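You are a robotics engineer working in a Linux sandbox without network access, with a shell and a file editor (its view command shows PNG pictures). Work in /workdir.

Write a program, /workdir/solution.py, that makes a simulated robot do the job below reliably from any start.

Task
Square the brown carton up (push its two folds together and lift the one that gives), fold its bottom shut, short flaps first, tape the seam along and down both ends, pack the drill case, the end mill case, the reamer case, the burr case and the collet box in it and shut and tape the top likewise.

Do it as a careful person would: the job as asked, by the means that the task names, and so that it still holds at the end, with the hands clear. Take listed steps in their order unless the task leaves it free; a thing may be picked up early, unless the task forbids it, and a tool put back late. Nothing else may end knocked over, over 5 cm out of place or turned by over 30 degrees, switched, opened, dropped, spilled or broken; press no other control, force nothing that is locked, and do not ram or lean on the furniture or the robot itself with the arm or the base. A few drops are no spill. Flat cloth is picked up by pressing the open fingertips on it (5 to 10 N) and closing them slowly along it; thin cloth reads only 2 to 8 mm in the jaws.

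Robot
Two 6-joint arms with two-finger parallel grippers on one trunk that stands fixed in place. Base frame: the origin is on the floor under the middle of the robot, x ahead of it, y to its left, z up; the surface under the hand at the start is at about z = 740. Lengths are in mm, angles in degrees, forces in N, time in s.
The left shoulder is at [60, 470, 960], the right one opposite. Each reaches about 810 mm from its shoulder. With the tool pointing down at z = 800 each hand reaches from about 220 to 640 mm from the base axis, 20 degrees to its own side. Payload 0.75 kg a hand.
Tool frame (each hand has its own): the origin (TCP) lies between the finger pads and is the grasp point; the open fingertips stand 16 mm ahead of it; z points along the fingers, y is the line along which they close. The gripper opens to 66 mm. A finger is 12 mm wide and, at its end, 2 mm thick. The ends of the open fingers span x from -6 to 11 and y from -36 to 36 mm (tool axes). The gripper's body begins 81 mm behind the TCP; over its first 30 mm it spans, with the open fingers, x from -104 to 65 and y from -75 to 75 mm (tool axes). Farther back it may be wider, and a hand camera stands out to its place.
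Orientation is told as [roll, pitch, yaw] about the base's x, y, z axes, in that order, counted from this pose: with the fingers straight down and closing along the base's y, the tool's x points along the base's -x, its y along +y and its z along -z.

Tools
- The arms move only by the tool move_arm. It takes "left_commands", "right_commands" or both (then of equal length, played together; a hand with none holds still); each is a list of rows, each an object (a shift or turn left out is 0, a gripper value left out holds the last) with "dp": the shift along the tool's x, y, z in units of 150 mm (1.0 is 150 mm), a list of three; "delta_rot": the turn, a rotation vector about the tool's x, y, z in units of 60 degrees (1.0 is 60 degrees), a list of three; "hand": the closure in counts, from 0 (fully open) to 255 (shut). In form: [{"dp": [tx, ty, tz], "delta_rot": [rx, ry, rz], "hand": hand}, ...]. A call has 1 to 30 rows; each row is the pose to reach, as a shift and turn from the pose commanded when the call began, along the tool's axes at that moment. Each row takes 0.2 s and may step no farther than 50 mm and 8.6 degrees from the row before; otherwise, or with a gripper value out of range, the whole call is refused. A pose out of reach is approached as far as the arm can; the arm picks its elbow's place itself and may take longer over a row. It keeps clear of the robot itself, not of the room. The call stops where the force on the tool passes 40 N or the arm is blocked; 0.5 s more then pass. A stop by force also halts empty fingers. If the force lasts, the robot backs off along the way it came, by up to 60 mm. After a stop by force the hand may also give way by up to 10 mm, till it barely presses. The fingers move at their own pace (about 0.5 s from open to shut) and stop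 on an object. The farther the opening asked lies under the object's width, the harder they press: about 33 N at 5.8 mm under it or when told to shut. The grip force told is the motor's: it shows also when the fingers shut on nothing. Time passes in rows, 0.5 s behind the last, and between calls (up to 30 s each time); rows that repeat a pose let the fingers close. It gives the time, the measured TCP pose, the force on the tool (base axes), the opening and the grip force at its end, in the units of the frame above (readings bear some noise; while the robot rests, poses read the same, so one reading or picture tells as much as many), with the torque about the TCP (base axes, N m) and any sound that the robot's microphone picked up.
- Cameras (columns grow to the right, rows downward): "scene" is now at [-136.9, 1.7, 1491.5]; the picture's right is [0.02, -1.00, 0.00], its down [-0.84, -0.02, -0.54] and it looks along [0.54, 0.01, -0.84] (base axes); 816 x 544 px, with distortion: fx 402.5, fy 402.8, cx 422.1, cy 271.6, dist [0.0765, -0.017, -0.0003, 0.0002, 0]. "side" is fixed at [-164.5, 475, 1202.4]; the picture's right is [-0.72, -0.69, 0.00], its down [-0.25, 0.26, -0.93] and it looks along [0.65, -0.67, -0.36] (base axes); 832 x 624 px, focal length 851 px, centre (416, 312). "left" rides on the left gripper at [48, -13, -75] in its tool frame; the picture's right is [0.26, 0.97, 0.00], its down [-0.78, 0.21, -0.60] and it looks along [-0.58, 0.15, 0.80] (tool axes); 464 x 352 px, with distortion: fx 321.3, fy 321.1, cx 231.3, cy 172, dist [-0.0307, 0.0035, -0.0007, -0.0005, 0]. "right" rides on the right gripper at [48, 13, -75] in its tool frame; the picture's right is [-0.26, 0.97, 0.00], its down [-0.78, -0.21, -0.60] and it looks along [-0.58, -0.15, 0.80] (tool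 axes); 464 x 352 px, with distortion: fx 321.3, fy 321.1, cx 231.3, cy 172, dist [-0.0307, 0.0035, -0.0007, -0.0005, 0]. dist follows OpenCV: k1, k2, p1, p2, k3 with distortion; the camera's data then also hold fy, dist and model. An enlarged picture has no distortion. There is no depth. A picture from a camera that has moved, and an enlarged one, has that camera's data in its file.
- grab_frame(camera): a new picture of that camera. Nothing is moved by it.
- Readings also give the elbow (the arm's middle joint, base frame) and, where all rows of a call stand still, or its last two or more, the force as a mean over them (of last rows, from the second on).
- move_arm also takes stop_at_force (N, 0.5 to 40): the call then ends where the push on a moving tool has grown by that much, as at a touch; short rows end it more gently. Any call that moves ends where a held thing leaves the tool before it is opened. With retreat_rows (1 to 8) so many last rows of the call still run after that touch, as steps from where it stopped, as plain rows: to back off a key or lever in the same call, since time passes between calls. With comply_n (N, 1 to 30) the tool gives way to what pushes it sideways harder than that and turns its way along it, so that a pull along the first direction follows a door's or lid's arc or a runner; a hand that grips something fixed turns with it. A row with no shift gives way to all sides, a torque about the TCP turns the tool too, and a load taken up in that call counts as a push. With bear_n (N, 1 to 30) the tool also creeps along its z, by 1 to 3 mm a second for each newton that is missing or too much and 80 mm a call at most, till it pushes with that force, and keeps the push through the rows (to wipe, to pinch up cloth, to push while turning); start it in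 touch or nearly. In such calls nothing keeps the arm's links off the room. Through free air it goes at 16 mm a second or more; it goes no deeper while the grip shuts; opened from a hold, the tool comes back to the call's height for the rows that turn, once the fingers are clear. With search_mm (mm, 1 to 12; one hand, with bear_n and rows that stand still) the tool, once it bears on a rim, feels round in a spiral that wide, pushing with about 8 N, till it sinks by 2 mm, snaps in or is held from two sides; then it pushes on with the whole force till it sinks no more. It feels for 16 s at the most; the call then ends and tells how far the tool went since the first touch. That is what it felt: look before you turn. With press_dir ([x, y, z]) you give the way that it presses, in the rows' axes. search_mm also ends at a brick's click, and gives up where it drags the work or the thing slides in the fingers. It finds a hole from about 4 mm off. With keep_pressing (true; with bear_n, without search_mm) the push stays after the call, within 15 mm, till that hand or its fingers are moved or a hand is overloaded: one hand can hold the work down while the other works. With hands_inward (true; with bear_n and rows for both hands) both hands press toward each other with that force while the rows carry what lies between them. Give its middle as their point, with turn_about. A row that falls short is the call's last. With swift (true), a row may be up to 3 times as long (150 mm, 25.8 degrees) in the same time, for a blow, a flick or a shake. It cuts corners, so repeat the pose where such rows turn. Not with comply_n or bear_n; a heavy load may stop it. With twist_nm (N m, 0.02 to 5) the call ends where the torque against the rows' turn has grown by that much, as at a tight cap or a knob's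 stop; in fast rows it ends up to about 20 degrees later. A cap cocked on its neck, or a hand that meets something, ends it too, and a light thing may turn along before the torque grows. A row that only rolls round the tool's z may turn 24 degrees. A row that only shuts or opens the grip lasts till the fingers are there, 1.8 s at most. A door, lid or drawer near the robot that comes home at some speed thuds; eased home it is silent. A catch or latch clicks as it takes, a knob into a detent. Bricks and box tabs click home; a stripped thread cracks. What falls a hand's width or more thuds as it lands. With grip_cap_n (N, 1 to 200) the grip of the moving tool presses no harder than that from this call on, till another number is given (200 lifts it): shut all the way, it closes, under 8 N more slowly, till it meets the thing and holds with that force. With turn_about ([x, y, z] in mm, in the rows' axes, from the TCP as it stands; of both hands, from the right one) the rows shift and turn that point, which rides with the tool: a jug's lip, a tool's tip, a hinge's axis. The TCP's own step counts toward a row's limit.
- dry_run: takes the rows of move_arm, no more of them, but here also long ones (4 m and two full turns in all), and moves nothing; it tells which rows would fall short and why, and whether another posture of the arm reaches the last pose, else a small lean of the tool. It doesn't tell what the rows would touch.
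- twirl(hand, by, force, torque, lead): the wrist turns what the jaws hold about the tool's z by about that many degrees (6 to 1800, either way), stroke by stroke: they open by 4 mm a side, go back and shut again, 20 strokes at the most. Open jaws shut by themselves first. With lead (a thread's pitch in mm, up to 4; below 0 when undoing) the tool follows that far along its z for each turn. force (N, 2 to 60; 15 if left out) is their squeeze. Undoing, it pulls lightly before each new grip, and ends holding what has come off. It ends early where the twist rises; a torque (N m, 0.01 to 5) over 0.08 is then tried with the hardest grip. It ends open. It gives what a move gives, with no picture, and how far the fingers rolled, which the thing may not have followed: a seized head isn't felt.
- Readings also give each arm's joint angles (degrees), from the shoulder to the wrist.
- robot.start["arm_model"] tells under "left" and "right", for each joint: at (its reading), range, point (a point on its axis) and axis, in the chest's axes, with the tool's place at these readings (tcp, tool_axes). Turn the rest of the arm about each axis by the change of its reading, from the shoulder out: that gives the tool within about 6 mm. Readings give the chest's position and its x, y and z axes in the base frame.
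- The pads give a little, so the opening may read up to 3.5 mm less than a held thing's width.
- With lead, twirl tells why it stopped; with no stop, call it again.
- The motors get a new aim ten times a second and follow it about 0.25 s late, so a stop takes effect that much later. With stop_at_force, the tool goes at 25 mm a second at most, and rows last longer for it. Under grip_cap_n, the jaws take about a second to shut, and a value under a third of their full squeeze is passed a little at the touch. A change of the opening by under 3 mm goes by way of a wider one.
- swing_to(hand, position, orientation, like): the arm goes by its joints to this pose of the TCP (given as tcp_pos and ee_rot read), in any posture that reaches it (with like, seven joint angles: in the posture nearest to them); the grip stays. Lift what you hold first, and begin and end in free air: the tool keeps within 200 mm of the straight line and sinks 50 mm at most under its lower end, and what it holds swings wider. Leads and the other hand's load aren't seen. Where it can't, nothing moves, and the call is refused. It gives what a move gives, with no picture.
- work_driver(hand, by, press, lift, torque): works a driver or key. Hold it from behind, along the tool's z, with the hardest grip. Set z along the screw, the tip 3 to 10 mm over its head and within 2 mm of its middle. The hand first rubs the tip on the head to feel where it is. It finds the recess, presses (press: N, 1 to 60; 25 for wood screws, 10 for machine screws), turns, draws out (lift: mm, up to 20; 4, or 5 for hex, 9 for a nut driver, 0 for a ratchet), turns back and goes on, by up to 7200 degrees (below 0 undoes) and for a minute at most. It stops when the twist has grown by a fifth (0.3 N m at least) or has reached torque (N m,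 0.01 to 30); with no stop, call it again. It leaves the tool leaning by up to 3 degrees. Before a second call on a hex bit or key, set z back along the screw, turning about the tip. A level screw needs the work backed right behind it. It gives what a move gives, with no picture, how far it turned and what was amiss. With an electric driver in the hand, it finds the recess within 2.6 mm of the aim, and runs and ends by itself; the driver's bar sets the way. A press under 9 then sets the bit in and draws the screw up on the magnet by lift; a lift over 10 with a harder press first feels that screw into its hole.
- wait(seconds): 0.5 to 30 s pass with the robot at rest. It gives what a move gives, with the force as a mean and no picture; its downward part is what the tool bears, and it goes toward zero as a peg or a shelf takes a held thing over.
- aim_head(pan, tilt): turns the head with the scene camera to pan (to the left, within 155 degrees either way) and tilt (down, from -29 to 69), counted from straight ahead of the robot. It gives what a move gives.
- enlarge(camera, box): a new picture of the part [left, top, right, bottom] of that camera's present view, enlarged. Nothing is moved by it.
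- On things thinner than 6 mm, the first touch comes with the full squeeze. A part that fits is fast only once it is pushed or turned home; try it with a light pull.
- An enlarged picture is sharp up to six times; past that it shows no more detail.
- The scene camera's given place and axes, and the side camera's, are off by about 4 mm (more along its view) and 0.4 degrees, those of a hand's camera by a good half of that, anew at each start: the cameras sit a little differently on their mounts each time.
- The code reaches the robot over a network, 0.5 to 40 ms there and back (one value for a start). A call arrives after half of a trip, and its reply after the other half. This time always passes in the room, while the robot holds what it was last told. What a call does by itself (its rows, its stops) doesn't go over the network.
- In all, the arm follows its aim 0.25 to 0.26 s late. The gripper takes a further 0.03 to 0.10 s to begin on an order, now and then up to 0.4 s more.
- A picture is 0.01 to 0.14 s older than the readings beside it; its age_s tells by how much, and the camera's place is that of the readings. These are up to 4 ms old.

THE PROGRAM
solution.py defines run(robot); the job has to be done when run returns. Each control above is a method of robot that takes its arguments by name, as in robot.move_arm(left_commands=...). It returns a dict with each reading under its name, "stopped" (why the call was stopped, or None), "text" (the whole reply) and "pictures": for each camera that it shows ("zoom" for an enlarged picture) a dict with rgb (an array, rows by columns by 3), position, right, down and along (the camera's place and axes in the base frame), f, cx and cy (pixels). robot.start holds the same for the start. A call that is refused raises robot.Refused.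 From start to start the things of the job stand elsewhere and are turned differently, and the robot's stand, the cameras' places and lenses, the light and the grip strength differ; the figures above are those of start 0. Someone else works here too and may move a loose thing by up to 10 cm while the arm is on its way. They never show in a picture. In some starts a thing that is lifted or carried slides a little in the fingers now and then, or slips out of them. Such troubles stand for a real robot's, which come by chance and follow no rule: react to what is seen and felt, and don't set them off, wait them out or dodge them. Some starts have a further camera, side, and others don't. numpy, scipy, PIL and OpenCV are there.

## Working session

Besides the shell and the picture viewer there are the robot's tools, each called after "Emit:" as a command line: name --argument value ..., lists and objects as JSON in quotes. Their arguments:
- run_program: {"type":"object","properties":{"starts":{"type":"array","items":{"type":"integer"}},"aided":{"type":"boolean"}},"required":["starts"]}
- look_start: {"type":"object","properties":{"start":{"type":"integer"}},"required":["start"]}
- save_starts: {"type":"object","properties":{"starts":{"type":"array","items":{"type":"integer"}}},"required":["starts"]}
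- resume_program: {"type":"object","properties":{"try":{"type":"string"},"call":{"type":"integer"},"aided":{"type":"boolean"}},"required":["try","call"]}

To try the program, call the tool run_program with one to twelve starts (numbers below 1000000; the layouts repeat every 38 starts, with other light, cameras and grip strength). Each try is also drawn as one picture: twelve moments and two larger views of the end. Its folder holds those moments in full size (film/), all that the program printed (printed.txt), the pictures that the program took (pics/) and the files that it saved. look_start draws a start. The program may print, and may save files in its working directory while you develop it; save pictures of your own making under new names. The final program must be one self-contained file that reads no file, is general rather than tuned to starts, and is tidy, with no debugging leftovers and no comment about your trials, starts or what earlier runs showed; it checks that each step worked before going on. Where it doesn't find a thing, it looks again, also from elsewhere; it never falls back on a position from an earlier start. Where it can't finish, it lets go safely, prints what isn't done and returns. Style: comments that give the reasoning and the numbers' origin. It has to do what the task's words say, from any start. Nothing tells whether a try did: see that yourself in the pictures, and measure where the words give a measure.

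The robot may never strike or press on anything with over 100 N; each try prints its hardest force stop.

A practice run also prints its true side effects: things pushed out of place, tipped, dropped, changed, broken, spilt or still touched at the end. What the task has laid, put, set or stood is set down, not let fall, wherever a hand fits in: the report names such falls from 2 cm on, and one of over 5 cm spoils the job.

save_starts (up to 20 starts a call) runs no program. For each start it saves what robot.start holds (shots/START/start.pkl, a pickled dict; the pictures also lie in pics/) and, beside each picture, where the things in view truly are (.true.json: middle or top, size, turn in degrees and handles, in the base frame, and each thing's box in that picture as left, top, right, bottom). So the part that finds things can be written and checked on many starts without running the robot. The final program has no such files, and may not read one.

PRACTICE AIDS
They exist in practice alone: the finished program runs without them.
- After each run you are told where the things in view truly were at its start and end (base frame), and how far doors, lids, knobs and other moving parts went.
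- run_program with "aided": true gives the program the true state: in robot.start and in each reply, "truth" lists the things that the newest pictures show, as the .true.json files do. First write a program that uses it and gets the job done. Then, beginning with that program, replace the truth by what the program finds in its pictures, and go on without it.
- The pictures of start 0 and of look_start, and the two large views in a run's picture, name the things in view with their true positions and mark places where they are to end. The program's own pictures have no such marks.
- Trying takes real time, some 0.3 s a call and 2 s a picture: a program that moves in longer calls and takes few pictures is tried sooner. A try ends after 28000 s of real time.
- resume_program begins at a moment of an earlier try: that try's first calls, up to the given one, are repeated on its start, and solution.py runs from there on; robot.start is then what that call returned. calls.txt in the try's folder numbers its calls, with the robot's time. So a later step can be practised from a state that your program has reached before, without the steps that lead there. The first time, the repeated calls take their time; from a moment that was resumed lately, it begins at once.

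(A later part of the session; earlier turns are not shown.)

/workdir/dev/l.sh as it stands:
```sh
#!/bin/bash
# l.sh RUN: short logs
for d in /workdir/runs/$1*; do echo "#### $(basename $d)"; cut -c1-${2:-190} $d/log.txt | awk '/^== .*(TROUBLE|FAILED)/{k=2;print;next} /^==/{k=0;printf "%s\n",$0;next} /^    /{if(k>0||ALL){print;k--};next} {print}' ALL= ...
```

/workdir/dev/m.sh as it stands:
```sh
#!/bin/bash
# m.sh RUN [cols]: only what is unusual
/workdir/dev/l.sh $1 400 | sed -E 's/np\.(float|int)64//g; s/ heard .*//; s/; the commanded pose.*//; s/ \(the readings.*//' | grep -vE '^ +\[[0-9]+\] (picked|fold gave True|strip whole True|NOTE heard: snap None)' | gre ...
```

```bash
cd /workdir; wc -l src/*.py; cat src/g_job.py | sed -n 1,420p
```

```text
   234 src/a_model.py
   281 src/b_arms.py
   560 src/c_vision.py
   113 src/d_eyes.py
   310 src/e_paths.py
   228 src/f_plan.py
   774 src/g_job.py
  2500 total


# ---------------------------------------------------------------------------------------------
# The job

def moved(before, after, limit=12):
    """Whether two sightings (x, y, yaw, ...) differ by more than sightings do."""
    return np.hypot(*np.subtract(after[:2], before[:2])) > limit or abs(wrap(after[2] - before[2])) > 8


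class Job:
    """Each step begins with a look and ends with a check, so that it can be tried again."""

    def __init__(self, robot):
        self.motion = Motion(robot)
        self.eyes = Eyes(self.motion)
        self.layout = self.flat = self.drag = self.lying = self.carton = self.gun = None
        self.grip = None                    # how the right hand holds the gun
        self.taped = False                  # a strip is laid, and has yet to be checked
        self.held = None                    # the case in a hand, the hand, and the path it came by
        self.sunk = NONE                    # how far under its plan that hand found the table
        self.upset = set()                  # cases that may not lie label up any more

    # Looking

    def find(self, name, near, view):
        """A case that a hand has lost or missed may lie on any side, and then look like the gun's handle."""
        gun = [placed(solid, self.gun, GUN_HEIGHT) for solid, _ in GUN_PARTS]
        return find_case(view, name, vec(*near[:2], TABLE), (0, 90, 180) if name in self.upset else (0,), gun)

    def look_at_case(self, name, near=vec(460, 80, 0), width=800):
        return self.eyes.search(name, partial(self.find, name, near), vec(*near[:2], TABLE), width)

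    def look_from_above(self, name):
        """The carton may hide a case from the head, but not from a hand over it."""
        point, obstacles = vec(*self.layout.cases[name][:2], TABLE), self.layout.obstacles(name)
        options = [(hand, tip_at(point + 200 * Z - back * heading(way), leaning(heading(way), lean)))
                   for back, lean in ((50, -15), (120, 0)) for hand in HANDS for way in range(0, 360, 30)]
        hand, pose = max(options, key=lambda option: min(ease(*option, 66, obstacles), 30))
        self.motion.begin({hand: [pose]}, {hand: 66})
        seen = self.find(name, point, self.eyes.hand_view(hand))
        self.motion.rest(hand)
        return seen

    def locate(self, name):
        """Look for a case where it was, from above, and all over the table."""
        place = self.layout.cases[name]
        seen = self.find(name, place, self.eyes.view(vec(*place[:2], TABLE), 450))
        seen = self.look_from_above(name) if seen is None else seen
        self.layout.cases[name] = self.look_at_case(name, place) if seen is None else seen

    def look_at_gun(self, near, width=550, rolls=(0,)):
        return self.eyes.search('tape gun', partial(find_gun, rolls=rolls), vec(*near[:2], GUN_HEIGHT), width)

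    def look_for(self, find, guess, height):
        return self.eyes.search('carton', lambda view: find(view, self.eyes.card(view), guess),
                                vec(*guess[:2], height), 560)

    def look_at_flat(self):
        self.flat = self.look_for(find_flat_again, self.flat, TABLE)
        return self.flat

    def look_at_lying(self):
        self.lying = self.look_for(find_lying, self.lying, TABLE + SHORT / 2)
        return self.lying

    def look(self, **expected):
        self.carton = self.look_for(find_standing, self.carton._replace(**expected), self.carton.height - 40)
        return self.carton

    def approach(self, look, route, jaws):
        """Bring the hands to the start of a route over a thing. It may have been moved meanwhile,
        so look again from there; the first, unhindered look counts if the two agree."""
        found = look()
        for _ in range(3):
            self.motion.begin(route(found), jaws)
            if not moved(found, look()):
                return found
            self.motion.rest(*HANDS)
            found = look()
        raise Trouble('the work does not stay in its place')

    def survey(self):
        motion, eyes = self.motion, self.eyes
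        motion.glide({hand: [motion.folded(hand), REST[hand]] for hand in HANDS})
        eyes.calibrate()
        self.flat = eyes.search('flat carton', find_flat, vec(420, -270, TABLE), 800)
        self.gun = self.look_at_gun(vec(480, -570), 750)
        cases = {name: self.look_at_case(name) for name in CASES}
        table = eyes.map_table([placed(block(size * Z / 2, size), cases[name]) for name, (_, size) in CASES.items()]
                               + [placed(block(*part), self.gun, GUN_HEIGHT) for part in GUN_SHAPE]
                               + [placed(SHEET, self.flat)])
        deck = PLATE._replace(half=PLATE.half + 10)     # the robot keeps its own distance from it
        fixed = [deck] + gun_boxes(self.gun) + table.behind()
        self.drag = plan_drag(self.flat, fixed)
        self.layout = Layout(table, fixed, traffic(self.drag, self.gun), cases)

    # The cases

    def aim_at(self, name, hand, grasp, height):
        """Bring the open hand over a case; its camera has the last look, from a little behind."""
        motion, cases, opening = self.motion, self.layout.cases, CASES[name][1][1] + 16
        place, obstacles = cases[name], self.layout.obstacles(name)
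        pose = on_table(name, grasp, place)
        _, raised, top = lifting(hand, pose, height)
        hovers = [shifted(lifting(hand, pose, up)[-1], -back * heading(place[2] + grasp.turn))
                  for up, back in ((80, 45), (100, 25), (80, 10), (60, 0))]
        hover = max(hovers, key=lambda option: min(12, *(
            ease(hand, passed, opening, obstacles) for passed in blend(top, option, 6) + blend(option, raised, 3))))
        motion.travel({hand: postures(hand, top)[0][0]}, {hand: opening})
        motion.move(hand, hover)
        motion.trim(hand)
        seen = self.find(name, place, self.eyes.hand_view(hand))
        if seen is None:
            motion.move(hand, top)
            motion.rest(hand)
            self.locate(name)
            seen = cases[name]
            motion.travel({hand: postures(hand, top)[0][0]})
        turn = wrap(seen[2] - place[2], 360 / len(grasps(name, packing=True)))
        cases[name] = vec(*seen[:2], place[2] + turn, seen[3])
        if moved(place, cases[name], 20):
            raise Trouble(f'the {name} has been moved')

    def pick(self, name, hand, grasp, height):
        """Take a case and lift it. The cases are so low that the fingers first feel for the table."""
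        motion = self.motion
        self.aim_at(name, hand, grasp, height)
        path = lifting(hand, on_table(name, grasp, self.layout.cases[name]), height)
        motion.move(hand, path[1])
        motion.settle(hand)
        upset, self.upset = self.upset, self.upset | {name}
        gap = hand_points(path[0], motion.opening(hand))[:, 2].min() - TABLE
        motion.move(hand, shifted(path[0], -gap * Z), shifted(path[0], -(gap + 3) * Z)._replace(push=-3 * Z), step=10)
        self.sunk = (path[0].p[2] - gap - motion.pose(hand).p[2]) * Z
        if self.sunk[2] < -13:
            raise Trouble(f'the fingers came down on something, not beside the {name}')
        path = [shifted(pose, -self.sunk) for pose in path]
        motion.move(hand, path[0])
        motion.grip({hand: 0}, grip_cap_n=200)
        self.check_held(name, hand)
        self.held = name, hand, path
        motion.move(hand, *path[1:], step=20)
        self.check_held(name, hand)
        self.upset = upset

    def check_held(self, name, hand):
        if not -6 < self.motion.opening(hand) - CASES[name][1][1] < 5:
            raise Trouble(f'the {name} is not squarely in the jaws ({self.motion.opening(hand)} mm)')

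    def carry(self, name, hand, grasp, pose):
        """Take a case over the other things, but no higher, in case it slips."""
        motion, layout = self.motion, self.layout
        obstacles = [layer(layout.carry - 40)] + layout.obstacles(name)
        motion.glide({hand: carrying(hand, motion.arms[hand].q, postures(hand, pose)[0][0],
                                     np.vstack([BODY, load_points(name, grasp)]), obstacles)})

    def lower(self, hand, path, leeway=15):
        """From the first pose of a path, go on till what is held bears on what is under it, which
        may be `leeway` before the path's end."""
        motion = self.motion
        motion.trim(hand)
        motion.move(hand, *path[1:-1], step=15)
        motion.settle(hand)
        motion.move(hand, path[-1]._replace(push=-1.5 * Z), step=6)
        if motion.lag(hand)[2] < -leeway:
            raise Trouble(f'the {hand} hand is caught on something above its place')

    def let_go(self, hand, path, opening):
        self.motion.grip({hand: self.motion.opening(hand) + opening + 1})
        self.held = None
        self.motion.move(hand, *path[-2::-1], step=20)
        self.motion.rest(hand)

    def set_down(self, path):
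        """Put the held case on the table. It may have slid by the 30 mm that the fingers cover."""
        hand = self.held[1]
        self.lower(hand, path, 35)
        self.let_go(hand, path, 16)

    def draw(self, hand, path):
        """Move a thing under the fingertips."""
        motion = self.motion
        motion.travel({hand: postures(hand, path[0])[0][0]}, {hand: 0})
        motion.move(hand, path[1], step=15)
        motion.settle(hand)
        motion.move(hand, *path[2:], step=8)
        motion.rest(hand)

    def draw_case(self, name, plan):
        """Tells whether there was a way to."""
        if plan:
            self.upset.add(name)
            self.draw(*plan)
            self.locate(name)
        return bool(plan)

    def lay_flat(self, name):
        """Find a case, and tip it over if it stands on a narrow side."""
        layout, (_, width, height) = self.layout, CASES[name][1]
        self.locate(name)
        for _ in range(3):
            if layout.cases[name][3] != 90 or abs(width - height) < 5:
                return
            self.draw_case(name, layout.toppling(name))
        raise Trouble(f'the {name} stands on its edge')

    def improve(self, names):
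        """Put the first of these cases that allows it in a better place, or else draw one nearer."""
        layout = self.layout
        for name in names:
            if move := layout.parking(name):
                hand, grasp, place = move
                self.pick(name, hand, grasp, layout.carry)
                path = lifting(hand, shifted(on_table(name, grasp, place), -self.sunk), layout.carry)[::-1]
                self.carry(name, hand, grasp, path[0])
                self.set_down(path)
                layout.cases[name] = self.look_at_case(name, place, 400)
                layout.parked.add(name)
                return True
        return any(not layout.all_holds(name) and self.draw_case(name, layout.drawing_near(name)) for name in names)

    def clear_table(self):
        layout = self.layout
        layout.carton = [Box(vec(*self.flat[:2], TABLE), rot(Z, self.flat[2]), vec(175, 123, 12))]
        for name in CASES:
            self.lay_flat(name)
        for _ in range(3 * len(CASES)):
            if not self.improve(layout.to_move()):
                break
        for name in filter(layout.in_the_way, CASES):
            raise Trouble(f'there is no room to move the {name} out of the way')

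    def is_packed(self, name):
        return shows_inside(self.eyes.view(self.carton.rim, 400), self.carton, name)

    def pack(self, name):
        carton, layout = self.look(), self.layout
        layout.carton, layout.carry = carton_boxes(carton), 190
        if not self.is_packed(name):        # it may have slipped from the fingers over the carton
            self.lay_flat(name)
            for _ in range(3):
                if layout.packing(name, layout.cases[name], carton)[0] > 0 or not self.improve([name]):
                    break
            room, hand, grasp = layout.packing(name, layout.cases[name], carton)
            if room < -6:
                raise Trouble(f'the {name} cannot be taken from where it lies')
            self.pick(name, hand, grasp, 190)
            carton = self.carton if moved(carton, self.look()) else carton
            path = [shifted(in_carton(name, grasp, carton, *how), -self.sunk)
                    for how in ((175, 0), (60, 0.8), (30, 1), (0, 1))]
            self.carry(name, hand, grasp, path[0])
            self.lower(hand, path)
            self.let_go(hand, path, 8)
            if not self.is_packed(name):
                raise Trouble(f'the {name} does not show in the carton')
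            if SLOTS[name].rest + CASES[name][1][2] > 60:
                self.centre(name, hand, path)
        del layout.cases[name]

    def centre(self, name, hand, path):
        """The short flaps' ends pass a case that stands this high by only 5 mm a side. So it is
        taken again where the hand left it, if need be, and set over; by a little less than it is
        off, since part of that was the joints' friction."""
        motion, carton = self.motion, self.look()
        off = off_middle(self.eyes.view(carton.rim, 400), carton, name)
        if 3 < abs(off) < 10:
            better = [shifted(pose, -0.75 * off * carton.along) for pose in path]
            motion.travel({hand: postures(hand, path[0])[0][0]}, {hand: 66})
            self.lower(hand, path)
            motion.grip({hand: 0}, grip_cap_n=200)
            motion.move(hand, shifted(path[-1], 8 * Z), shifted(better[-1], 8 * Z),
                        better[-1]._replace(push=-1.5 * Z), step=3)
            self.let_go(hand, better, 8)

    # The carton

    def drag_flat(self):
        """Drag the flat carton under the open right fingertips, pressed on with 6 N. It follows
        only 60 % of their turn, so a large one is overdone, and made before it goes on its way."""
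        motion, via, end = self.motion, self.drag[1], self.drag[-1]

        def places(start):
            start = vec(*start[:2], wrap(start[2] + 90) - 90)
            turn = end[2] - start[2]
            overdone = vec(*via[:2], start[2] + np.clip(1.4 * turn, -70, 70))
            return stirred(start, via, end if abs(turn) < 16 else overdone)

        way = places(self.approach(self.look_at_flat, lambda start: {
            RIGHT: [pressing_flat(start, 70)] + [pressing_flat(place) for place in places(start)]}, {RIGHT: 66}))
        motion.move(RIGHT, pressing_flat(way[0], 15))
        motion.settle(RIGHT)
        motion.move(RIGHT, *(pressing_flat(place, push=6) for place in way), step=8, turn=2)
        motion.move(RIGHT, pressing_flat(way[-1]), pressing_flat(way[-1], 70))
        motion.rest(RIGHT)
        self.flat = self.eyes.search('flat carton', find_flat, vec(*way[-1][:2], TABLE), 600)

    def place_flat(self):
        self.look_at_flat()
        for _ in range(6):
            if not moved(self.drag[-1], self.flat, 20):
                return
            self.drag_flat()
        raise Trouble('the flat carton does not follow the fingers')

    def start_fold(self, place, height):
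        """Push the folds together and lift the right one; tells whether it gave, and if not lays
        the carton down again. The flat carton's creases lie only 3 mm off the line of the push,
        so the fold gives only to 22 N from a fingertip 3 to 9 mm over the table, which is felt
        for first. By 35 degrees, a fold that gives has brought the hands 16 mm closer."""
        motion, way = self.motion, heading(place[2])
        motion.both(beside_folds(place, 20))
        motion.settle(*HANDS)
        motion.both(beside_folds(place, 0, 3), step=5)
        level = tip_of(motion.pose(RIGHT))[2] + height
        for ahead, share in ((0, 1), (3, 0.8), (3, 0.7), (3, 0.6)):
            rise = level - tip_of(motion.pose(RIGHT))[2]
            motion.lift(RIGHT, share * rise * Z - ahead * way)
        offset = (motion.goal(RIGHT).p - squaring(place, 2)[1].p)[2] * Z

        def push(*steps):
            pairs = [squaring(place, *how) for how in steps]
            motion.both(*((left, right._replace(p=right.p + offset)) for left, right in pairs), step=8)
            return np.linalg.norm(tip_of(motion.pose(LEFT)) - tip_of(motion.pose(RIGHT)))

        if push((2, 0), (2, 6), (2, 20), (4, 22)) - push((10, 20), (20, 13), (35, 8)) > 7:
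            return True
        push((15, 8), (2, 4), (2, 0))
        motion.both(beside_folds(place, 8), beside_folds(place, 20))
        return False

    def square_up(self):
        """Lift the fold that gives, and take the carton as far past square as it springs back."""
        motion = self.motion
        self.place_flat()
        place = self.approach(self.look_at_flat, lambda place: by_hand(
            [beside_folds(place, 80)] + [squaring(place, angle) for angle in (2, 35, 65, 95)]), {LEFT: 0, RIGHT: 0})
        way = heading(place[2])
        if not any(self.start_fold(place, height) for height in (6.5, 8, 5)):
            raise Trouble('the fold did not give')
        motion.both(*(squaring(place, *how) for how in ((50, 6), (65, 5), (80, 4), (95, 3))), step=8)
        # From here the right fingertips' friction holds the carton, and the left make way.
        motion.move(RIGHT, squaring(place, 98, inward=8)[1])
        motion.move(LEFT, *(shifted(motion.goal(LEFT), up * Z - back * way) for back, up in ((30, 15), (150, 165))))
        motion.move(RIGHT, *(squaring(place, angle, inward=inward)[1] for angle, inward in (
            (106, 6), (114, 4.5), (122, 3), (130, 1), (136, 1), (125, 1), (112, 1), (100, 1), (92, -2))), step=10)
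        motion.move(RIGHT, *(shifted(motion.goal(RIGHT), 20 * Z + back * way) for back in (0, 50)), step=10)
        motion.rest(*HANDS)
        self.lying = vec(*(vec(*place[:2], 0) - 80 * way)[:2], place[2], 3)
        if abs(self.look_at_lying()[3]) > 25:
            raise Trouble('the carton has not stayed square')

    def stand_up(self):
        """Turn the carton onto its top flaps, so that its bottom is uppermost."""
        motion, high = self.motion, vec(*FOLDING[:2], TABLE + 165)

        def route(lying):
            middle, yaw = lying_middle(lying), lying[2] + 180
            way = [standing_up(middle + 120 * Z, yaw, 0, gap=70), standing_up(middle, yaw, 0, gap=25),
                   standing_up(middle, yaw, 0), standing_up(middle, yaw, 0, 10)]
            way += [standing_up(middle + k * (high - middle), yaw, roll, 10)
                    for k, roll in ((0.3, 5), (0.6, 15), (1, 45))]
            return way + [standing_up(high, yaw + k * wrap(FOLDING.yaw - yaw), 45 + 45 * k, 10)
                          for k in (0.25, 0.5, 0.75, 1)]

        if self.carton is None:             # else an earlier attempt got it that far
            way = route(self.approach(self.look_at_lying, lambda lying: by_hand(route(lying)), {LEFT: 60, RIGHT: 0}))
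            motion.both(way[1])
            motion.settle(*HANDS)
            motion.both(*way[2:4], step=8)
            motion.both(*way[4:], step=12, turn=4)
            self.carton, middle = FOLDING, FOLDING.rim - 50 * Z
            motion.both(*(standing_up(middle, FOLDING.yaw, 90, *how) for how in ((10, 0), (0, 3), (0, 16))), step=8)
            left, right = standing_up(middle + 168 * Z, FOLDING.yaw, 90, gap=45)
            motion.both((tip_at(tip_of(left), rot(FOLDING.across, -35) @ left.R), right))
            motion.rest(*HANDS)
        self.look()

    def fold_short_flaps(self):
        """Bend the short flaps in, press them down inside, and pinch each till it stands 19 degrees
        from its wall. The crease springs back by 59 degrees from there, and a short flap that stays
        5 degrees up would jam the long ones with its edges. At the top the cases stop the flaps at
        33 degrees, so they are held for a minute, in which the creases yield by some degrees more."""
        motion = self.motion
        carton = self.approach(self.look, lambda carton: by_hand(short_flaps(carton)), {LEFT: 56, RIGHT: 56})
        way = short_flaps(carton)
        motion.both(way[1], step=15)
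        motion.settle(*HANDS)
        motion.both(*way[2:], step=8)
        for _ in range(2):
            depths = {hand: carton.height - 3 - tip_of(motion.pose(hand))[2] for hand in HANDS}
            if min(depths.values()) < 24:       # a flap that lands on the collet box stops them at 20
                raise Trouble('a short flap did not go down inside')
            motion.pinch({hand: 3.5 + depth * sin(19) / cos(19) for hand, depth in depths.items()}, 15)
        for seconds in (30, 30) if carton.height == UPRIGHT else (1,):
            motion.call('wait', seconds=seconds)
        motion.pinch({LEFT: 56, RIGHT: 56}, 200)
        motion.both(*([short_flap(carton, hand, *how) for hand in HANDS] for how in ((40, 0), (25, 55), (-25, 85))),
                    step=15)
        motion.rest(*HANDS)
        if min(self.look(flaps=(90, 90) + carton.flaps[2:]).flaps[:2]) < 70:
            raise Trouble('a short flap has not stayed down')

    def fold_long_flaps(self):
        """Bend both long flaps in at once; the left hand then keeps them down alone."""
        motion = self.motion

        def first(carton):
            return min(0, min(carton.flaps[2:]) - 25) if min(carton.flaps[2:]) < -20 else 0

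        def route(carton):
            near = long_flaps(carton, first(carton), gap=20, beyond=40)
            return ([[shifted(pose, 50 * Z) for pose in near], near,
                     long_flaps(carton, first(carton), gap=20 if first(carton) == 0 else 5)]
                    + [long_flaps(carton, angle) for angle in (0, 45, 90)] + [long_flaps(carton, 90, roll=0)])

        carton = self.carton = self.approach(self.look, lambda carton: by_hand(route(carton)), {LEFT: 60, RIGHT: 0})
        motion.both(*route(carton)[1:3], step=30 if first(carton) == 0 else 15)
        if first(carton) == 0:              # else the hands have just risen, and their lag will reverse
            motion.settle(*HANDS)
```

```bash
cd /workdir; cat src/g_job.py | sed -n 420,780p
```

```text
            motion.settle(*HANDS)
        pushes = motion.bend(partial(long_flaps, carton), np.arange(90, first(carton), -10)[::-1], vec(4, 4))
        motion.move(LEFT, *(long_flaps(carton, 90, pushes + 3, roll=roll)[0] for roll in (-40, -20, 0)), turn=4)
        motion.lift(RIGHT, 80 * Z + 40 * carton.across)
        motion.rest(RIGHT)
        carton = self.look(flaps=(90,) * 4)
        far, near = (tip_of(motion.pose(LEFT), side) - carton.rim for side in (31, -31))
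        if far[2] + near[2] > 28 or min(-far @ carton.across, near @ carton.across) < 8:
            raise Trouble('the left fingers do not keep both long flaps down')
        if taping_margin(carton) < 0:
            raise Trouble('the carton has slid out of the gun\'s reach')

    # The tape gun

    def round_gun(self):
        """What the gun has to keep clear of."""
        cases = [case_box(name, place) for name, place in self.layout.cases.items()]
        return [PLATE] + cases + self.layout.table.behind() + carton_boxes(self.carton)

    def take_handle(self, pose):
        motion = self.motion
        motion.move(RIGHT, shifted(pose, 40 * Z))
        motion.settle(RIGHT)
        motion.move(RIGHT, pose, step=10)
        motion.grip({RIGHT: 0}, grip_cap_n=200)
        if not 17 < motion.opening(RIGHT) < 28:
            raise Trouble(f'the gun\'s handle is not squarely in the jaws ({motion.opening(RIGHT)} mm)')

    def leave_handle(self):
        motion = self.motion
        motion.grip({RIGHT: 50})
        self.grip = None
        motion.lift(RIGHT, 30 * Z - 50 * motion.goal(RIGHT).R[:, 2])
        motion.rest(RIGHT)

    def lay_gun_back(self, up):
        """Lift the gun along a path by its handle's end, and lay it on its plate in its place."""
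        motion, arm, down = self.motion, self.motion.arms[RIGHT], laying_gun(self.gun)
        motion.travel({RIGHT: postures(RIGHT, up[0])[0][0]}, {RIGHT: 50})
        motion.trim(RIGHT)
        self.take_handle(up[1])
        arm.load = GUN_WEIGHT, NONE
        motion.move(RIGHT, *up[2:], step=12)
        motion.glide({RIGHT: [postures(RIGHT, down[0])[0][0]]})
        motion.move(RIGHT, *down[1:-1], step=12)
        arm.load = 0.0, NONE
        motion.move(RIGHT, down[-1], step=5)
        self.leave_handle()

    def restore_gun(self):
        """See that the gun lies on its plate near its place; it may have slipped from the fingers."""
        for _ in range(6):
            place = self.look_at_gun(self.gun, 900, GUN_LIES)
            if place[3] == 0 and np.hypot(*(place - self.gun)[:2]) < 40 and abs(wrap(place[2] - self.gun[2])) < 20:
                return
            place = self.look_at_gun(place, 550, GUN_LIES)
            if up := abs(place[3]) != 90 and hanging_gun(place, self.round_gun()):
                self.lay_gun_back(up)
            elif plan := drawing_gun(place, self.round_gun()):
                self.draw(*plan)
            else:
                break
        raise Trouble('the tape gun cannot be brought back to its place')

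    def fetch_gun(self):
        motion = self.motion
        pose = on_gun(self.approach(lambda: self.look_at_gun(self.gun), lambda place: {
            RIGHT: [shifted(on_gun(place), height * Z) for height in (110, 0)]}, {RIGHT: 50}))
        self.take_handle(pose)
        self.grip = gun_grip(50)
        motion.arms[RIGHT].load = GUN_WEIGHT, self.grip.R.T @ vec(80, 10, 0)
        motion.move(RIGHT, shifted(pose, 40 * Z), step=8)
        motion.move(RIGHT, shifted(pose, 110 * Z))

    def carry_gun(self, pose):
        motion, arm, end = self.motion, self.motion.arms[RIGHT], postures(RIGHT, pose)[0][0]
        if arm.guessed or arm.q[4] < 0:
            return motion.travel({RIGHT: end})
        points = (GUN_POINTS - self.grip.p) @ self.grip.R
        motion.glide({RIGHT: carrying(RIGHT, arm.q, end, points, [layer(25)] + self.round_gun())})

    def roller(self):
        """Where the gun's roller is: along the seam, and over the rim."""
        pose = self.motion.pose(RIGHT)
        point = pose.p + pose.R @ self.grip.R.T @ (ROLLER - self.grip.p) - self.carton.rim
        return point @ self.carton.along, point[2]

    def roll(self, *way, step=6):
        self.motion.move(RIGHT, *(gunning(self.carton, self.grip, *how) for how in way), step=step, turn=3)

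    def look_at_grip(self):
        motion = self.motion
        pose = motion.pose(RIGHT)
        grip = find_grip(self.eyes.view(pose.p - 40 * Z, 500), pose, self.grip)
        if grip is None or not 17 < motion.opening(RIGHT) < 28:
            raise Trouble('the gun is not squarely in the hand')
        self.grip = grip

    def steady_carton(self):
        """The left fingertips press on the far long flap, beside the gun's way."""
        motion, carton = self.motion, self.carton
        press = tip_at(carton.rim + 10 * carton.along - 55 * carton.across + 2 * Z,
                       leaning(-heading(carton.yaw - 55), 40, -90))
        motion.lift(LEFT, 30 * Z + 10 * carton.along)
        motion.move(LEFT, shifted(press, 35 * Z), jaw=0)
        motion.move(LEFT, press, press._replace(push=-12 * Z), step=10)

    def roll_up(self):
        """Press the tape on 58 mm down the right end, and roll up and over the edge. Wrist and jaws
        have 20 mm of play at the roller, and the handle may have slid in them, so each push is
        counted from where the roller is felt to bear. The tape sticks from about 4 N on."""
        self.roll(BEFORE_END, step=20)
        self.look_at_grip()
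        self.roll((-145, -55, 282), step=20)
        self.motion.settle(RIGHT)
        self.roll((-135, -58, 282), (-116, -58, 282), (-116, -58, 282, (7, 0)))
        wall = self.roller()[0]
        self.roll((wall, -58, 282, (6, 0)), (wall, -30, 282, (6, 2)))
        self.motion.heard = ''
        self.roll((wall, -16, 282, (6, 2)), step=3)
        wall = self.roller()[0]
        for level in range(-12, 40, 2):
            self.roll((wall, level, 282, (5, 1)))
            ahead = self.roller()[0] - wall
            if ahead > 3:
                break
        else:
            raise Trouble('the roller did not come to the first edge')
        # The roller's middle is now about as far over the rim as it is ahead of the wall. The push
        # is eased, or the soft arm would make it leap too far for the tape.
        self.roll((wall, level, 282, (2, 1)), step=3)
        for top in level - min(ahead, 14) + vec(12, 17, 22):
            self.roll((wall, top + 5, 281, (2, 0)), (wall + 8, top, 280, (2, -7)), (wall + 15, top, 279, (3, -7)),
                      step=3)
            if self.roller()[0] > wall + 14:
                return self.roll((-20, self.roller()[1], 276, (3, -7)))
        raise Trouble('the roller did not get over the first edge')

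    def roll_down(self):
        """Tilt the gun, feel for the far edge, and roll down the left end. The roller, of radius
        14 mm, would climb back unless it is wholly over the edge before it bears on the end. The
        tape snaps at a gap of 40 mm, but also, harmlessly, where it meets another strip down an
        end. Tells whether it stayed whole from edge to edge."""
        for along, tilt in ((20, 262), (40, 240), (55, 222), (65, 208)):
            self.roll((along, self.roller()[1], tilt, (3, -7)))
        level = self.roller()[1]
        for along in range(69, 140, 4):
            self.roll((along, level + 3, 208, (3, -8)))
            if self.roller()[1] < level - 8:
                break
        else:
            raise Trouble('the roller did not drop over the far edge')
        for down in range(1, 40, 4):
            if self.roller()[1] < level - 22:
                break
            self.roll((along, level - down, 208, (3, -8)))
        for _ in range(2):
            self.roll((self.roller()[0], level - 25, 208, (-7, 0)), step=3)
        whole = 'snap' not in self.motion.heard
        self.roll((self.roller()[0], level - 54, 208, (-7, -2)), step=3)
        return whole and self.roller()[1] < level - 30

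    def cut_tape(self):
        """Tilted and drawn away, the gun cuts the tape. It then goes back over the carton."""
        along, height = self.roller()
        self.roll((along + 10, height, 222), (along + 45, height + 5, 250))
        self.roll((150, 60, 255), (0, 60, 275), (-120, 32, 280), step=20)

    def tape(self):
        """Once the tape holds the flaps, the left hand leaves the seam. A strip that has a gap
        gets another on top."""
        motion = self.motion
        self.carry_gun(gunning(self.carton, self.grip, *BEFORE_END))
        for strip in range(3):
            self.roll_up()
            if strip == 0:
                self.steady_carton()
            whole = self.roll_down()
            self.cut_tape()
            if whole:
                motion.lift(LEFT, 40 * Z)
                motion.rest(LEFT)
                return
        raise Trouble('the tape did not run in one piece')

    def return_gun(self):
        motion, pose = self.motion, on_gun(self.gun)
        self.carry_gun(shifted(pose, 110 * Z))
        motion.move(RIGHT, shifted(pose, 40 * Z))
        motion.settle(RIGHT)
        motion.move(RIGHT, shifted(pose, 12 * Z), step=5)
        motion.arms[RIGHT].load = 0.0, NONE
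        motion.move(RIGHT, pose, step=3)
        self.leave_handle()

    def check_tape(self):
        """The right end faces away from the head, so the right hand looks at it."""
        motion, carton = self.motion, self.look()
        if min(carton.flaps[2:]) < 80 or not shows_tape(self.eyes.view(carton.rim, 400), carton, 1):
            raise Trouble('the tape does not run along the seam and down its left end')
        way = heading(carton.yaw - 15)
        motion.begin({RIGHT: [tip_at(carton.sides[1][0] - 80 * way + 45 * Z, leaning(way, 30))]}, {RIGHT: 66})
        view = self.eyes.hand_view(RIGHT)
        motion.rest(RIGHT)
        if not shows_tape(view, carton, -1):
            raise Trouble('the tape does not run down the right end')

    def seal(self, place):
        self.restore_gun()
        if not self.taped:
            carton = self.look()
            if moved(place, carton, 25) or abs(carton.skew) > 8 or taping_margin(carton) < 0:
                self.set_straight(place)
            if max(self.carton.flaps[2:]) < 25:     # else the long flaps cover the short ones
                self.fold_short_flaps()
            self.fold_long_flaps()
            self.fetch_gun()
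            self.tape()
            self.taped = True
            self.return_gun()
            self.restore_gun()
        self.taped = False
        self.check_tape()

    def turn_over(self):
        """Turn the carton onto its taped bottom, at the place for packing."""
        motion, high = self.motion, vec(*(FOLDING.rim + PACKING.rim)[:2] / 2, TABLE + 175)

        def route(carton):
            middle, yaw = carton.rim - DEPTH / 2 * Z, carton.yaw
            way = [turning_over(middle + 120 * Z, yaw, 180, gap=60), turning_over(middle, yaw, 180, gap=25),
                   turning_over(middle, yaw, 180), turning_over(middle, yaw, 180, 10),
                   turning_over(vec(*middle[:2], high[2]), yaw, 180, 10)]
            way += [turning_over(high, np.interp(roll, [120, 180], [PACKING.yaw, yaw]), roll, 10)
                    for roll in range(160, -1, -20)]
            return way + [turning_over(PACKING.rim - 8 * Z, PACKING.yaw, 0, 10)]

        if self.carton.height == ON_FLAPS:  # else an earlier attempt got it that far
            way = route(self.approach(self.look, lambda carton: by_hand(route(carton)), {LEFT: 60, RIGHT: 0}))
            motion.both(way[1])
            motion.settle(*HANDS)
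            motion.both(*way[2:4], step=8)
            motion.both(*way[4:], step=12, turn=4)
            self.carton = PACKING
            self.leave(PACKING.rim - DEPTH / 2 * Z, PACKING.yaw)
        self.look(flaps=(0,) * 4)

    def leave(self, middle, yaw):
        """Let go of the upright carton. The left hand rises as it backs off, for the deck behind it."""
        motion = self.motion
        motion.both(turning_over(middle, yaw, 0, 10), step=6)
        motion.both(*(turning_over(middle + up * Z, yaw, 0, gap=gap) for up, gap in ((4, 3), (6, 12), (20, 22))),
                    step=8)
        motion.both(turning_over(middle + 180 * Z, yaw, 0, gap=45))
        motion.rest(*HANDS)

    def spread_long_flaps(self):
        """Bend the long flaps outward, so that a hand fits in. Each hand pushes the harder the
        more it trails, which keeps the two in balance and the carton in its place."""
        motion = self.motion

        def route(carton):
            return ([spreading(carton, 0, gap=10, beyond=beyond) for beyond in (53, 0)]
                    + [spreading(carton, angle) for angle in range(0, 121, 15)])

        carton = self.approach(self.look, lambda carton: by_hand(route(carton)), {LEFT: 0, RIGHT: 64})
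        motion.both(route(carton)[1])
        motion.bend(partial(spreading, carton), range(10, 116, 15), vec(4, 4))
        motion.call('wait', seconds=3)
        motion.both(*(spreading(carton, angle, gap=5) for angle in (100, 80, 60)),
                    spreading(carton, 30, gap=10, beyond=73), step=12)
        motion.rest(*HANDS)
        if max(self.look(flaps=PACKING.flaps).flaps[2:]) > -35:
            raise Trouble('the long flaps have not stayed spread')

    def set_straight(self, goal):
        """Slide the carton between the hands to a place for folding. The two left fingertips
        also bring the short wall square to the line of the push. They hold it 35 mm under the
        rim, which keeps the left gripper over the robot's deck. The left hand comes down flatter
        than its forearm, since the wrist is singular where the two are in line."""
        motion = self.motion

        def route(carton):
            middle, yaw = carton.rim - 35 * Z, carton.yaw
            way = [holding(middle + 160 * Z, yaw, 0, 15, gap=50), turning_over(middle, yaw, 0, gap=25),
                   turning_over(middle, yaw, 0), turning_over(middle, yaw, 0, 10)]
            return way + [turning_over(middle + k * (goal.rim - carton.rim), yaw + k * (goal.yaw - yaw), 0, 10)
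                          for k in (0.25, 0.5, 0.75, 1)]

        way = route(self.approach(self.look, lambda carton: by_hand(route(carton)), {LEFT: 60, RIGHT: 0}))
        motion.both(way[1])
        motion.settle(*HANDS)
        motion.both(*way[2:], step=8, turn=3)
        self.carton = self.carton._replace(x=goal.x, y=goal.y, yaw=goal.yaw, skew=0)
        self.leave(goal.rim - 35 * Z, goal.yaw)
        if moved(goal, self.look(), 25) or abs(self.carton.skew) > 10:
            raise Trouble('the carton does not stand square in its place')

    # The whole

    def withdraw(self):
        """After a trouble: lay what is held back where it came from, and take the hands away."""
        motion = self.motion
        if motion.opening(RIGHT) < 10:
            self.grip = None
        if not self.grip:
            motion.arms[RIGHT].load = 0.0, NONE
        if self.held:
            self.upset.add(self.held[0])
            self.held = self.held if motion.opening(self.held[1]) > 10 else None
        for hand in (RIGHT, LEFT):
            loaded = hand == RIGHT and self.grip or self.held and hand == self.held[1]
            if not loaded and 4 < motion.opening(hand) < 50:
                motion.pinch({hand: motion.opening(hand) + 15}, 200)
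            motion.back_out(hand)
        if self.grip:
            self.return_gun()
        if self.held:
            _, hand, path = self.held
            motion.travel({hand: postures(hand, path[-1])[0][0]})
            self.set_down(path[::-1])

    def attempt(self, words, step, *arguments):
        """Try a step up to four times; tells whether it worked."""
        for _ in range(4):
            try:
                step(*arguments)
                return True
            except Trouble as trouble:
                print(f'Trying to {words}: {trouble}.')
            for _ in range(3):
                try:
                    self.withdraw()
                    break
                except Trouble as trouble:
                    print(f'Withdrawing: {trouble}.')
            else:
                break
        return False

    def steps(self):
        return [('look over the table', self.survey), ('make room', self.clear_table),
                ('square the carton up', self.square_up),
                ('stand it bottom up', self.stand_up), ('fold and tape its bottom', self.seal, FOLDING),
                ('turn it over', self.turn_over), ('spread its flaps', self.spread_long_flaps),
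                *((f'pack the {name}', self.pack, name) for name in CASES),
                ('fold and tape its top', self.seal, CLOSING)]


def run(robot):
    job = Job(robot)
    steps = job.steps()
    while steps and job.attempt(*steps[0]):
        del steps[0]
    print('Not done: ' + '; '.join(step[0] for step in steps) + '.' if steps else 'The carton is packed and sealed.')
```

```bash
cd /workdir/dev; ./m.sh 114 170 | grep -v "^\[" | sed -n '200,300p'; cat ../runs/114_start153/log.txt | cut -c1-230 | sed -n 1,60p
```

```text
  [267] fold_long_flaps [355.0, -165.0, 864.0] -33.0 90 bbf=90.5 bw=90.6 fbf=90.5 ftf=0.5 lbf=94 ltf=0 lw=89.3 rbf=94 rw=89.3 m7
  [280] grip [-53.2 -17.5  -4.4] 51
  at seal:2368 > check_tape:2347 > begin:490
Trying to fold and tape its bottom: the right hand cannot work at [ 540. -212.  972.].
== [336] TROUBLE t=671 cpu=58
    [355.0, -159.0, 864.0] -32.0 90 bbf=90.5 bw=90.7 fbf=90.5 lbf=94 lw=89.3 rbf=93.9 rw=89.3
    true [397.  -94.5 863.8] yaw -32.4 up [ 0.  0. -1.] th 89.3 | seen [395.3 -95.1 147.9  -2.9 912.   90.   95.   90.   90. ]
  [375] fold_long_flaps [343.0, -162.0, 864.0] -42.0 90 bbf=90.5 btf=1.4 bw=90.7 fbf=90.5 lbf=93.9 ltf=0 lw=89.3 rbf=93.8 rw=89.3 m21
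  [388] grip [-53.8 -17.5  -4.7] 51
== [448] 4 fold and tape its bottom t=874 cpu=73
  [599] centred; off 0.8 [400.0, -3.0, 794.0] 0
  [637] fold_short_flaps [450.0, -44.0, 790.0] -40.0 90 btf=-70.1 bw=90.9 rtf=89.9 m18
  [666] fold_long_flaps [451.0, -41.0, 790.0] -39.0 90 bbf=90 btf=90.3 bw=90.9 fbf=90 ftf=90.3 lbf=89.7 ltf=90 lw=89.1 rtf=90 m18
  [674] NOTE  stopped in row 5 (right hand): the held thing left the tool
  at seal:2362 > fetch_gun:2217 > move:381 > follow:378 > send:354
Trying to fold and tape its top: stopped in row 5 (right hand): the held thing left the tool
== [675] TROUBLE t=1340 cpu=111
    [451.0, -41.0, 790.0] -40.0 90 bbf=90 btf=90.1 bw=90.9 ftf=90.1 lbf=89.7 ltf=89.8 lw=89.1 rtf=89.9
    true [ 402.8 -100.8  789.8] yaw -39.5 up [ 0. -0.  1.] th 89.1 | seen [ 400.5 -100.3  140.7    0.   838.    90.    90.    90.    90. ]
  [703] fold_long_flaps [451.0, -41.0, 790.0] -40.0 90 bbf=90 btf=90.3 bw=90.9 fbf=90 ftf=90.3 lbf=89.7 ltf=90 lw=89.1 rtf=90 m18
  [716] grip [-54.  -17.5  -4.4] 50
  [720] NOTE heard: rip, snap, rip None
  [760] NOTE heard: rip, snap, rip None
== [781] 12 fold and tape its top t=1525 cpu=122
#### 114_start161
  at clear_table:1955 > improve:1940 > f:101 > pick:1867 > check_held:1875
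Trying to make room: the burr case is not squarely in the jaws (0.0 mm).
== [67] TROUBLE t=144 cpu=11
    [379.0, -353.0, 742.0] -15.0 0 bbf=0 bw=178 fbf=0 ftf=0 lbf=0 ltf=0 lw=2 rbf=-0
    true [ 451.7 -371.8  746.3] yaw -14.8 up [0.3 1.  0. ] th 2.0 | seen [ 453.3 -376.   -15.5]
== [170] 1 make room t=334 cpu=32
  [268] NOTE  stopped in row 2 (right hand): the held thing left the tool
  [276] fold_short_flaps [334.0, -159.0, 864.0] -41.0 90 bbf=-1.4 fbf=-0.2 ftf=0.3 rbf=105.1 rw=87.3 m21
  [301] fold_long_flaps [345.0, -160.0, 864.0] -36.0 90 bbf=90.4 bw=92.3 fbf=90.4 ftf=-0.5 lbf=94.3 ltf=0 lw=87.7 rbf=93.6 rw=87.7 m20
  [315] grip [-58.4 -17.5  -2.2] 55
== [377] 4 fold and tape its bottom t=763 cpu=57
  [466] ABOVE reamer case None
  at pack:1967 > lay_flat:1927 > locate:1776 > look_at_case:1758 > search:1175
Trying to pack the reamer case: the reamer case was not found.
== [484] TROUBLE t=939 cpu=76
    [430.0, 3.0, 790.0] -90.0 90 ltf=0 lw=87.7
    true [352.9  -0.2 789.8] yaw -89.7 up [-0.  0.  1.] th 87.7 | seen [356.6  -2.8  89.8   2.2 838.   -0.9  -0.1 -72.  -70.1]
  [494] ABOVE reamer case None
  at pack:1967 > lay_flat:1927 > locate:1776 > look_at_case:1758 > search:1175
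Trying to pack the reamer case: the reamer case was not found.
== [512] TROUBLE t=961 cpu=81
    [430.0, 3.0, 790.0] -90.0 90 ltf=0 lw=87.7
    true [352.9  -0.2 789.8] yaw -89.7 up [-0.  0.  1.] th 87.7 | seen [355.9  -2.9  89.7   2.2 838.   -0.9  -0.1 -74.4 -69.8]
  [522] ABOVE reamer case None
  at pack:1967 > lay_flat:1927 > locate:1776 > look_at_case:1758 > search:1175
Trying to pack the reamer case: the reamer case was not found.
== [540] TROUBLE t=982 cpu=86
    [430.0, 3.0, 790.0] -90.0 90 ltf=0 lw=87.7
    true [352.9  -0.2 789.8] yaw -89.7 up [-0.  0.  1.] th 87.7 | seen [355.2  -2.2  89.5   2.5 838.   -0.1  -1.2 -73.8 -68.7]
  [550] ABOVE reamer case None
  at pack:1967 > lay_flat:1927 > locate:1776 > look_at_case:1758 > search:1175
Trying to pack the reamer case: the reamer case was not found.
== [568] TROUBLE t=1003 cpu=91
    [430.0, 3.0, 790.0] -90.0 90 ltf=0 lw=87.7
    true [352.9  -0.2 789.8] yaw -89.7 up [-0.  0.  1.] th 87.7 | seen [355.2  -2.6  89.6   2.3 838.   -0.5  -0.7 -73.7 -69. ]
== [569] FAILED t=1003 cpu=91
    [430.0, 3.0, 790.0] -90.0 90 ltf=0 lw=87.7
    true [352.9  -0.2 789.8] yaw -89.7 up [-0.  0.  1.] th 87.7 | seen [355.2  -2.6  89.6   2.3 838.   -0.5  -0.7 -73.7 -69. ]
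#### 114_start162
== [129] 1 make room t=267 cpu=23
  [194] NOTE  stopped in row 1 (left hand): the held thing left the tool
  [202] fold_short_flaps [345.0, -159.0, 864.0] -42.0 90 bbf=-1.4 fbf=-0.2 ftf=0.3 rbf=105.5 rw=87.3 m21
  [226] fold_long_flaps [359.0, -163.0, 864.0] -35.0 90 bbf=90.6 bw=89.9 fbf=90.5 ftf=-0.4 lbf=93.9 ltf=0 lw=90.1 rbf=93.9 rw=90.1 m19
  [240] grip [-56.8 -17.5  -0.4] 49
== [298] 4 fold and tape its bottom t=603 cpu=44
  [449] centred; off -0.1 [409.0, 3.0, 794.0] 0
  [486] fold_short_flaps [455.0, -44.0, 790.0] -40.0 90 btf=-71.7 bw=90.1 rtf=89.9 rw=89.9 m18
  [515] fold_long_flaps [458.0, -39.0, 790.0] -40.0 90 bbf=90 btf=90.3 bw=90.1 fbf=90 ftf=90.3 lbf=89.7 ltf=90 lw=89.9 rtf=90 m18
  [529] grip [-57.6 -17.5  -2.2] 49
  [534] NOTE heard: snap, rip None
  [577] NOTE heard: rip, snap, rip None
  [577] strip whole False
  [581] grip [-64.9 -17.5  -2.9] 52
  [585] NOTE heard: rip, snap, rip None
  [624] NOTE heard: rip, snap, rip None
== [645] 12 fold and tape its top t=1266 cpu=88
== [50] 0 look over the table t=117 cpu=8 heard 
    [460.0, -188.0, 742.0] -76.0 0 bbf=0 btf=0 bw=178 rbf=-0 rtf=-0
    true [ 478.6 -260.3  746.5] yaw -75.5 up [1.  0.2 0. ] th 2.0 | seen [ 477.1 -265.7  -75. ]
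  at clear_table:1955 > improve:1940 > f:101 > pick:1867 > check_held:1875
Trying to make room: the end mill case is not squarely in the jaws (0.3 mm).
== [67] TROUBLE t=147 cpu=12 heard 
    [460.0, -188.0, 742.0] -76.0 0 bbf=0 bw=178 fbf=0 ftf=0 lbf=0 ltf=0 lw=2 rbf=-0
    true [ 478.7 -260.5  746.3] yaw -75.4 up [1.  0.3 0. ] th 2.0 | seen [ 477.1 -265.7  -75. ]
  [85] picked end mill case left (np.float64(0.0), np.float64(0.0), np.float64(0.0), np.float64(0.0)) [289.4 219.1 158.1   0. ] true [282.0, 221.0, 752.0] w 39.8 sunk 1.0
  [102] picked collet box left (np.float64(0.0), np.float64(-10.0), np.float64(12.0), np.float64(0.0)) [579.8 114.  172.6   0. ] true [573.0, 118.0, 764.0] w 45.8 sunk 1.8
  [120] picked burr case left (np.float64(0.0), np.float64(0.0), np.float64(0.0), np.float64(0.0)) [483.3  76.7  75.7   0. ] true [479.0, 86.0, 750.0] w 35.7 sunk 2.0
  [139] picked drill case left (np.float64(0.0), np.float64(0.0), np.float64(0.0), np.float64(0.0)) [319.1 -11.4  39.2   0. ] true [316.0, -5.0, 751.0] w 45.0 sunk 0.9
  [159] picked reamer case right (np.float64(0.0), np.float64(30.0), np.float64(-23.0), np.float64(0.0)) [609.4 -45.2  71.    0. ] true [609.0, -37.0, 753.0] w 25.8 sunk -2.8
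== [168] 1 make room t=341 cpu=35 heard 
    [460.0, -188.0, 742.0] -76.0 0 bbf=0 btf=0 bw=178 fbf=0 lbf=0 rbf=-0 rtf=-0
    true [ 478.7 -260.4  746.3] yaw -75.6 up [1.  0.2 0. ] th 2.0 | seen [ 477.1 -265.7  -75. ]
  [194] fold gave True 6.5
== [202] 2 square the carton up t=416 cpu=37 heard 
    [413.0, -168.0, 742.0] -90.0 0 bbf=0 btf=0 bw=105.6 rbf=0 rtf=0 rw=74.4
    true [ 413.  -187.8  815.8] yaw -90.2 up [ 1. -0. -0.] th 74.4 | seen [ 410.4 -189.2  -91.2   12.1]
== [218] 3 stand it bottom up t=452 cpu=39 heard 
    [362.0, -68.0, 742.0] -44.0 0 bbf=0 btf=0 bw=114.6 rbf=0
    true [384.1 -89.4 811.8] yaw -43.6 up [0.7 0.7 0. ] th 65.4 | seen [327.3 -91.4 126.2   7.3 912.   17.1  13.7 -11.6  -7.2]
  at seal:2358 > set_straight:2442
Trying to fold and tape its bottom: the carton does not stand square in its place.
== [235] TROUBLE t=491 cpu=46 heard 
    [356.0, -47.0, 742.0] -47.0 0 bbf=0 bw=128.6 rbf=0
    true [387.5 -81.  802.5] yaw -46.5 up [0.7 0.7 0. ] th 51.400000000000006 | seen [327.7 -85.3 131.8   3.2 912.  -77.5  14.3 -30.8  -2.4]
  at seal:2358 > set_straight:2442
Trying to fold and tape its bottom: the carton does not stand square in its place.
== [254] TROUBLE t=529 cpu=52 heard 
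    [352.0, -29.0, 742.0] -50.0 0 bbf=0 bw=128 rbf=0.1
    true [381.9 -64.5 803. ] yaw -49.8 up [0.8 0.6 0. ] th 52.0 | seen [325.4 -69.8 129.1   2.  912.  -73.2  13.3 -33.8   1. ]
  at seal:2358 > set_straight:2442
Trying to fold and tape its bottom: the carton does not stand square in its place.
== [273] TROUBLE t=566 cpu=59 heard 
    [349.0, -15.0, 742.0] -53.0 0 bbf=0 bw=128.9 rbf=0.1
    true [377.3 -52.3 802. ] yaw -52.7 up [0.8 0.6 0. ] th 51.099999999999994 | seen [322.4 -60.9 127.    0.1 912.  -73.1  13.1 -34.8   3. ]
  at seal:2358 > set_straight:2442
Trying to fold and tape its bottom: the carton does not stand square in its place.
== [292] TROUBLE t=604 cpu=65 heard 
    [348.0, -13.0, 742.0] -53.0 0 bbf=0 bw=128.9 rbf=0.1
    true [376.  -50.3 802. ] yaw -53.0 up [0.8 0.6 0. ] th 51.099999999999994 | seen [324.4 -58.6 126.    2.9 912.  -73.6  14.7 -37.3   5.3]
== [293] FAILED t=604 cpu=65 heard 
    [348.0, -13.0, 742.0] -53.0 0 bbf=0 bw=128.9 rbf=0.1
    true [376.  -50.3 802. ] yaw -53.0 up [0.8 0.6 0. ] th 51.099999999999994 | seen [324.4 -58.6 126.    2.9 912.  -73.6  14.7 -37.3   5.3]
```

```bash
cd /workdir/dev; sed -n 180,222p ../runs/114_start153/calls.txt | cut -c1-250; cat t50.py; ls ../runs/114_start153 ../runs/114_start153/film; grep -h -A2 "2 square the carton up" ../runs/11[0-4]_start*/log.txt | grep true | awk '{print $0}' | sed 's/.*th //' | cut -c1-70
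```

```text
180 373.3 s move_arm
181 373.4 s enlarge
182 373.5 s enlarge
183 380.8 s move_arm
184 382.5 s move_arm
185 382.6 s enlarge
186 383.6 s move_arm
187 384.5 s move_arm
188 385.8 s move_arm
189 386.9 s move_arm
190 387.7 s move_arm
191 388.4 s move_arm
192 389.1 s move_arm
193 393.6 s move_arm
194 396.6 s move_arm
195 401.2 s move_arm
196 402.8 s move_arm
197 405.3 s move_arm
198 411.4 s move_arm
199 413.4 s move_arm
200 416.3 s move_arm
201 416.4 s enlarge
202 416.6 s enlarge
203 416.7 s enlarge
204 419.0 s move_arm
205 420.9 s swing_to
206 427.5 s move_arm
207 428.9 s move_arm
208 428.9 s enlarge
209 430.6 s move_arm
210 431.4 s move_arm
211 434.1 s move_arm
212 440.6 s move_arm
213 442.4 s move_arm
214 445.9 s move_arm
215 447.6 s move_arm
216 451.8 s move_arm
217 451.9 s enlarge
218 452.9 s enlarge
219 453.1 s enlarge
220 454.6 s enlarge
221 456.1 s enlarge
222 460.3 s move_arm
import sys,glob,pickle,os; sys.path.insert(0,'/workdir/dev')
from harness import *
from PIL import Image
d=glob.glob('/workdir/runs/'+sys.argv[1])[0]; P=pickle.load(open(d+'/pics.pkl','rb'))
files=sorted(glob.glob(d+'/pics/*_zoom.png'),key=lambda f:int(os.path.basename(f).split('_')[0]))
files=files[-len(P):]
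ims=[]
for n in map(int,sys.argv[2:]):
    i=[j for j,p in enumerate(P) if p[0]==n][0]
    im=cv2.resize(np.array(Image.open(files[i]).convert('RGB')),(660,440)); cv2.putText(im,str(n),(4,24),0,.8,(255,0,255),2); ims.append(im)
ims+=[ims[0]*0]*(-len(ims)%2)
Image.fromarray(np.vstack([np.hstack(ims[k:k+2]) for k in range(0,len(ims),2)])).save('/workdir/view/s.png')
../runs/114_start153:
calls.txt
ck0.pkl
ck1.pkl
ck2.pkl
ck3.pkl
film
film.png
log.txt
pics
pics.pkl
printed.txt
solution.py

../runs/114_start153/film:
00_0s.png
01_33s.png
02_58s.png
03_85s.png
04_114s.png
05_144s.png
06_199s.png
07_258s.png
08_322s.png
09_401s.png
10_502s.png
11_605s.png
74.2 | seen [ 410.  -193.3  -90.1   12.1]
75.3 | seen [393.9 -94.3 -87.4  11.9]
72.5 | seen [ 390.7 -185.7  -93.4   13.6]
75.2 | seen [ 395.3 -148.9  -90.7   11.8]
72.9 | seen [ 393.7 -182.9  -89.4   12.9]
74.8 | seen [ 412.5 -142.9  -90.7   12.5]
75.0 | seen [394.7 -93.8 -87.1  12.2]
74.1 | seen [394.9 -68.1 -92.1  13.6]
74.8 | seen [ 411.8 -193.5  -88.8   11.9]
73.7 | seen [ 419.4 -126.6  -93.7   13.6]
74.1 | seen [ 412.7 -191.2  -91.9   12.8]
74.7 | seen [ 414.6 -193.9  -91.4   12.2]
73.4 | seen [ 411.3 -184.9  -92.3   13.1]
73.9 | seen [ 410.8 -192.4  -89.5   12.3]
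74.4 | seen [ 410.4 -189.2  -91.2   12.1]
73.1 | seen [ 419.3 -112.7  -87.1   14.2]
73.5 | seen [391.1 -67.  -91.8  14.3]
74.1 | seen [ 409.8 -184.8  -93.9   12.7]
74.7 | seen [ 409.9 -112.3  -92.3   12.7]
73.1 | seen [ 391.7 -174.1  -97.2   13.7]
74.3 | seen [ 405.7 -179.5  -89.8   12.2]
73.8 | seen [ 410.  -189.9  -91.8   13. ]
74.5 | seen [ 410.  -192.6  -90.8   12.4]
74.0 | seen [ 390.1 -140.7  -91.5   13. ]
```

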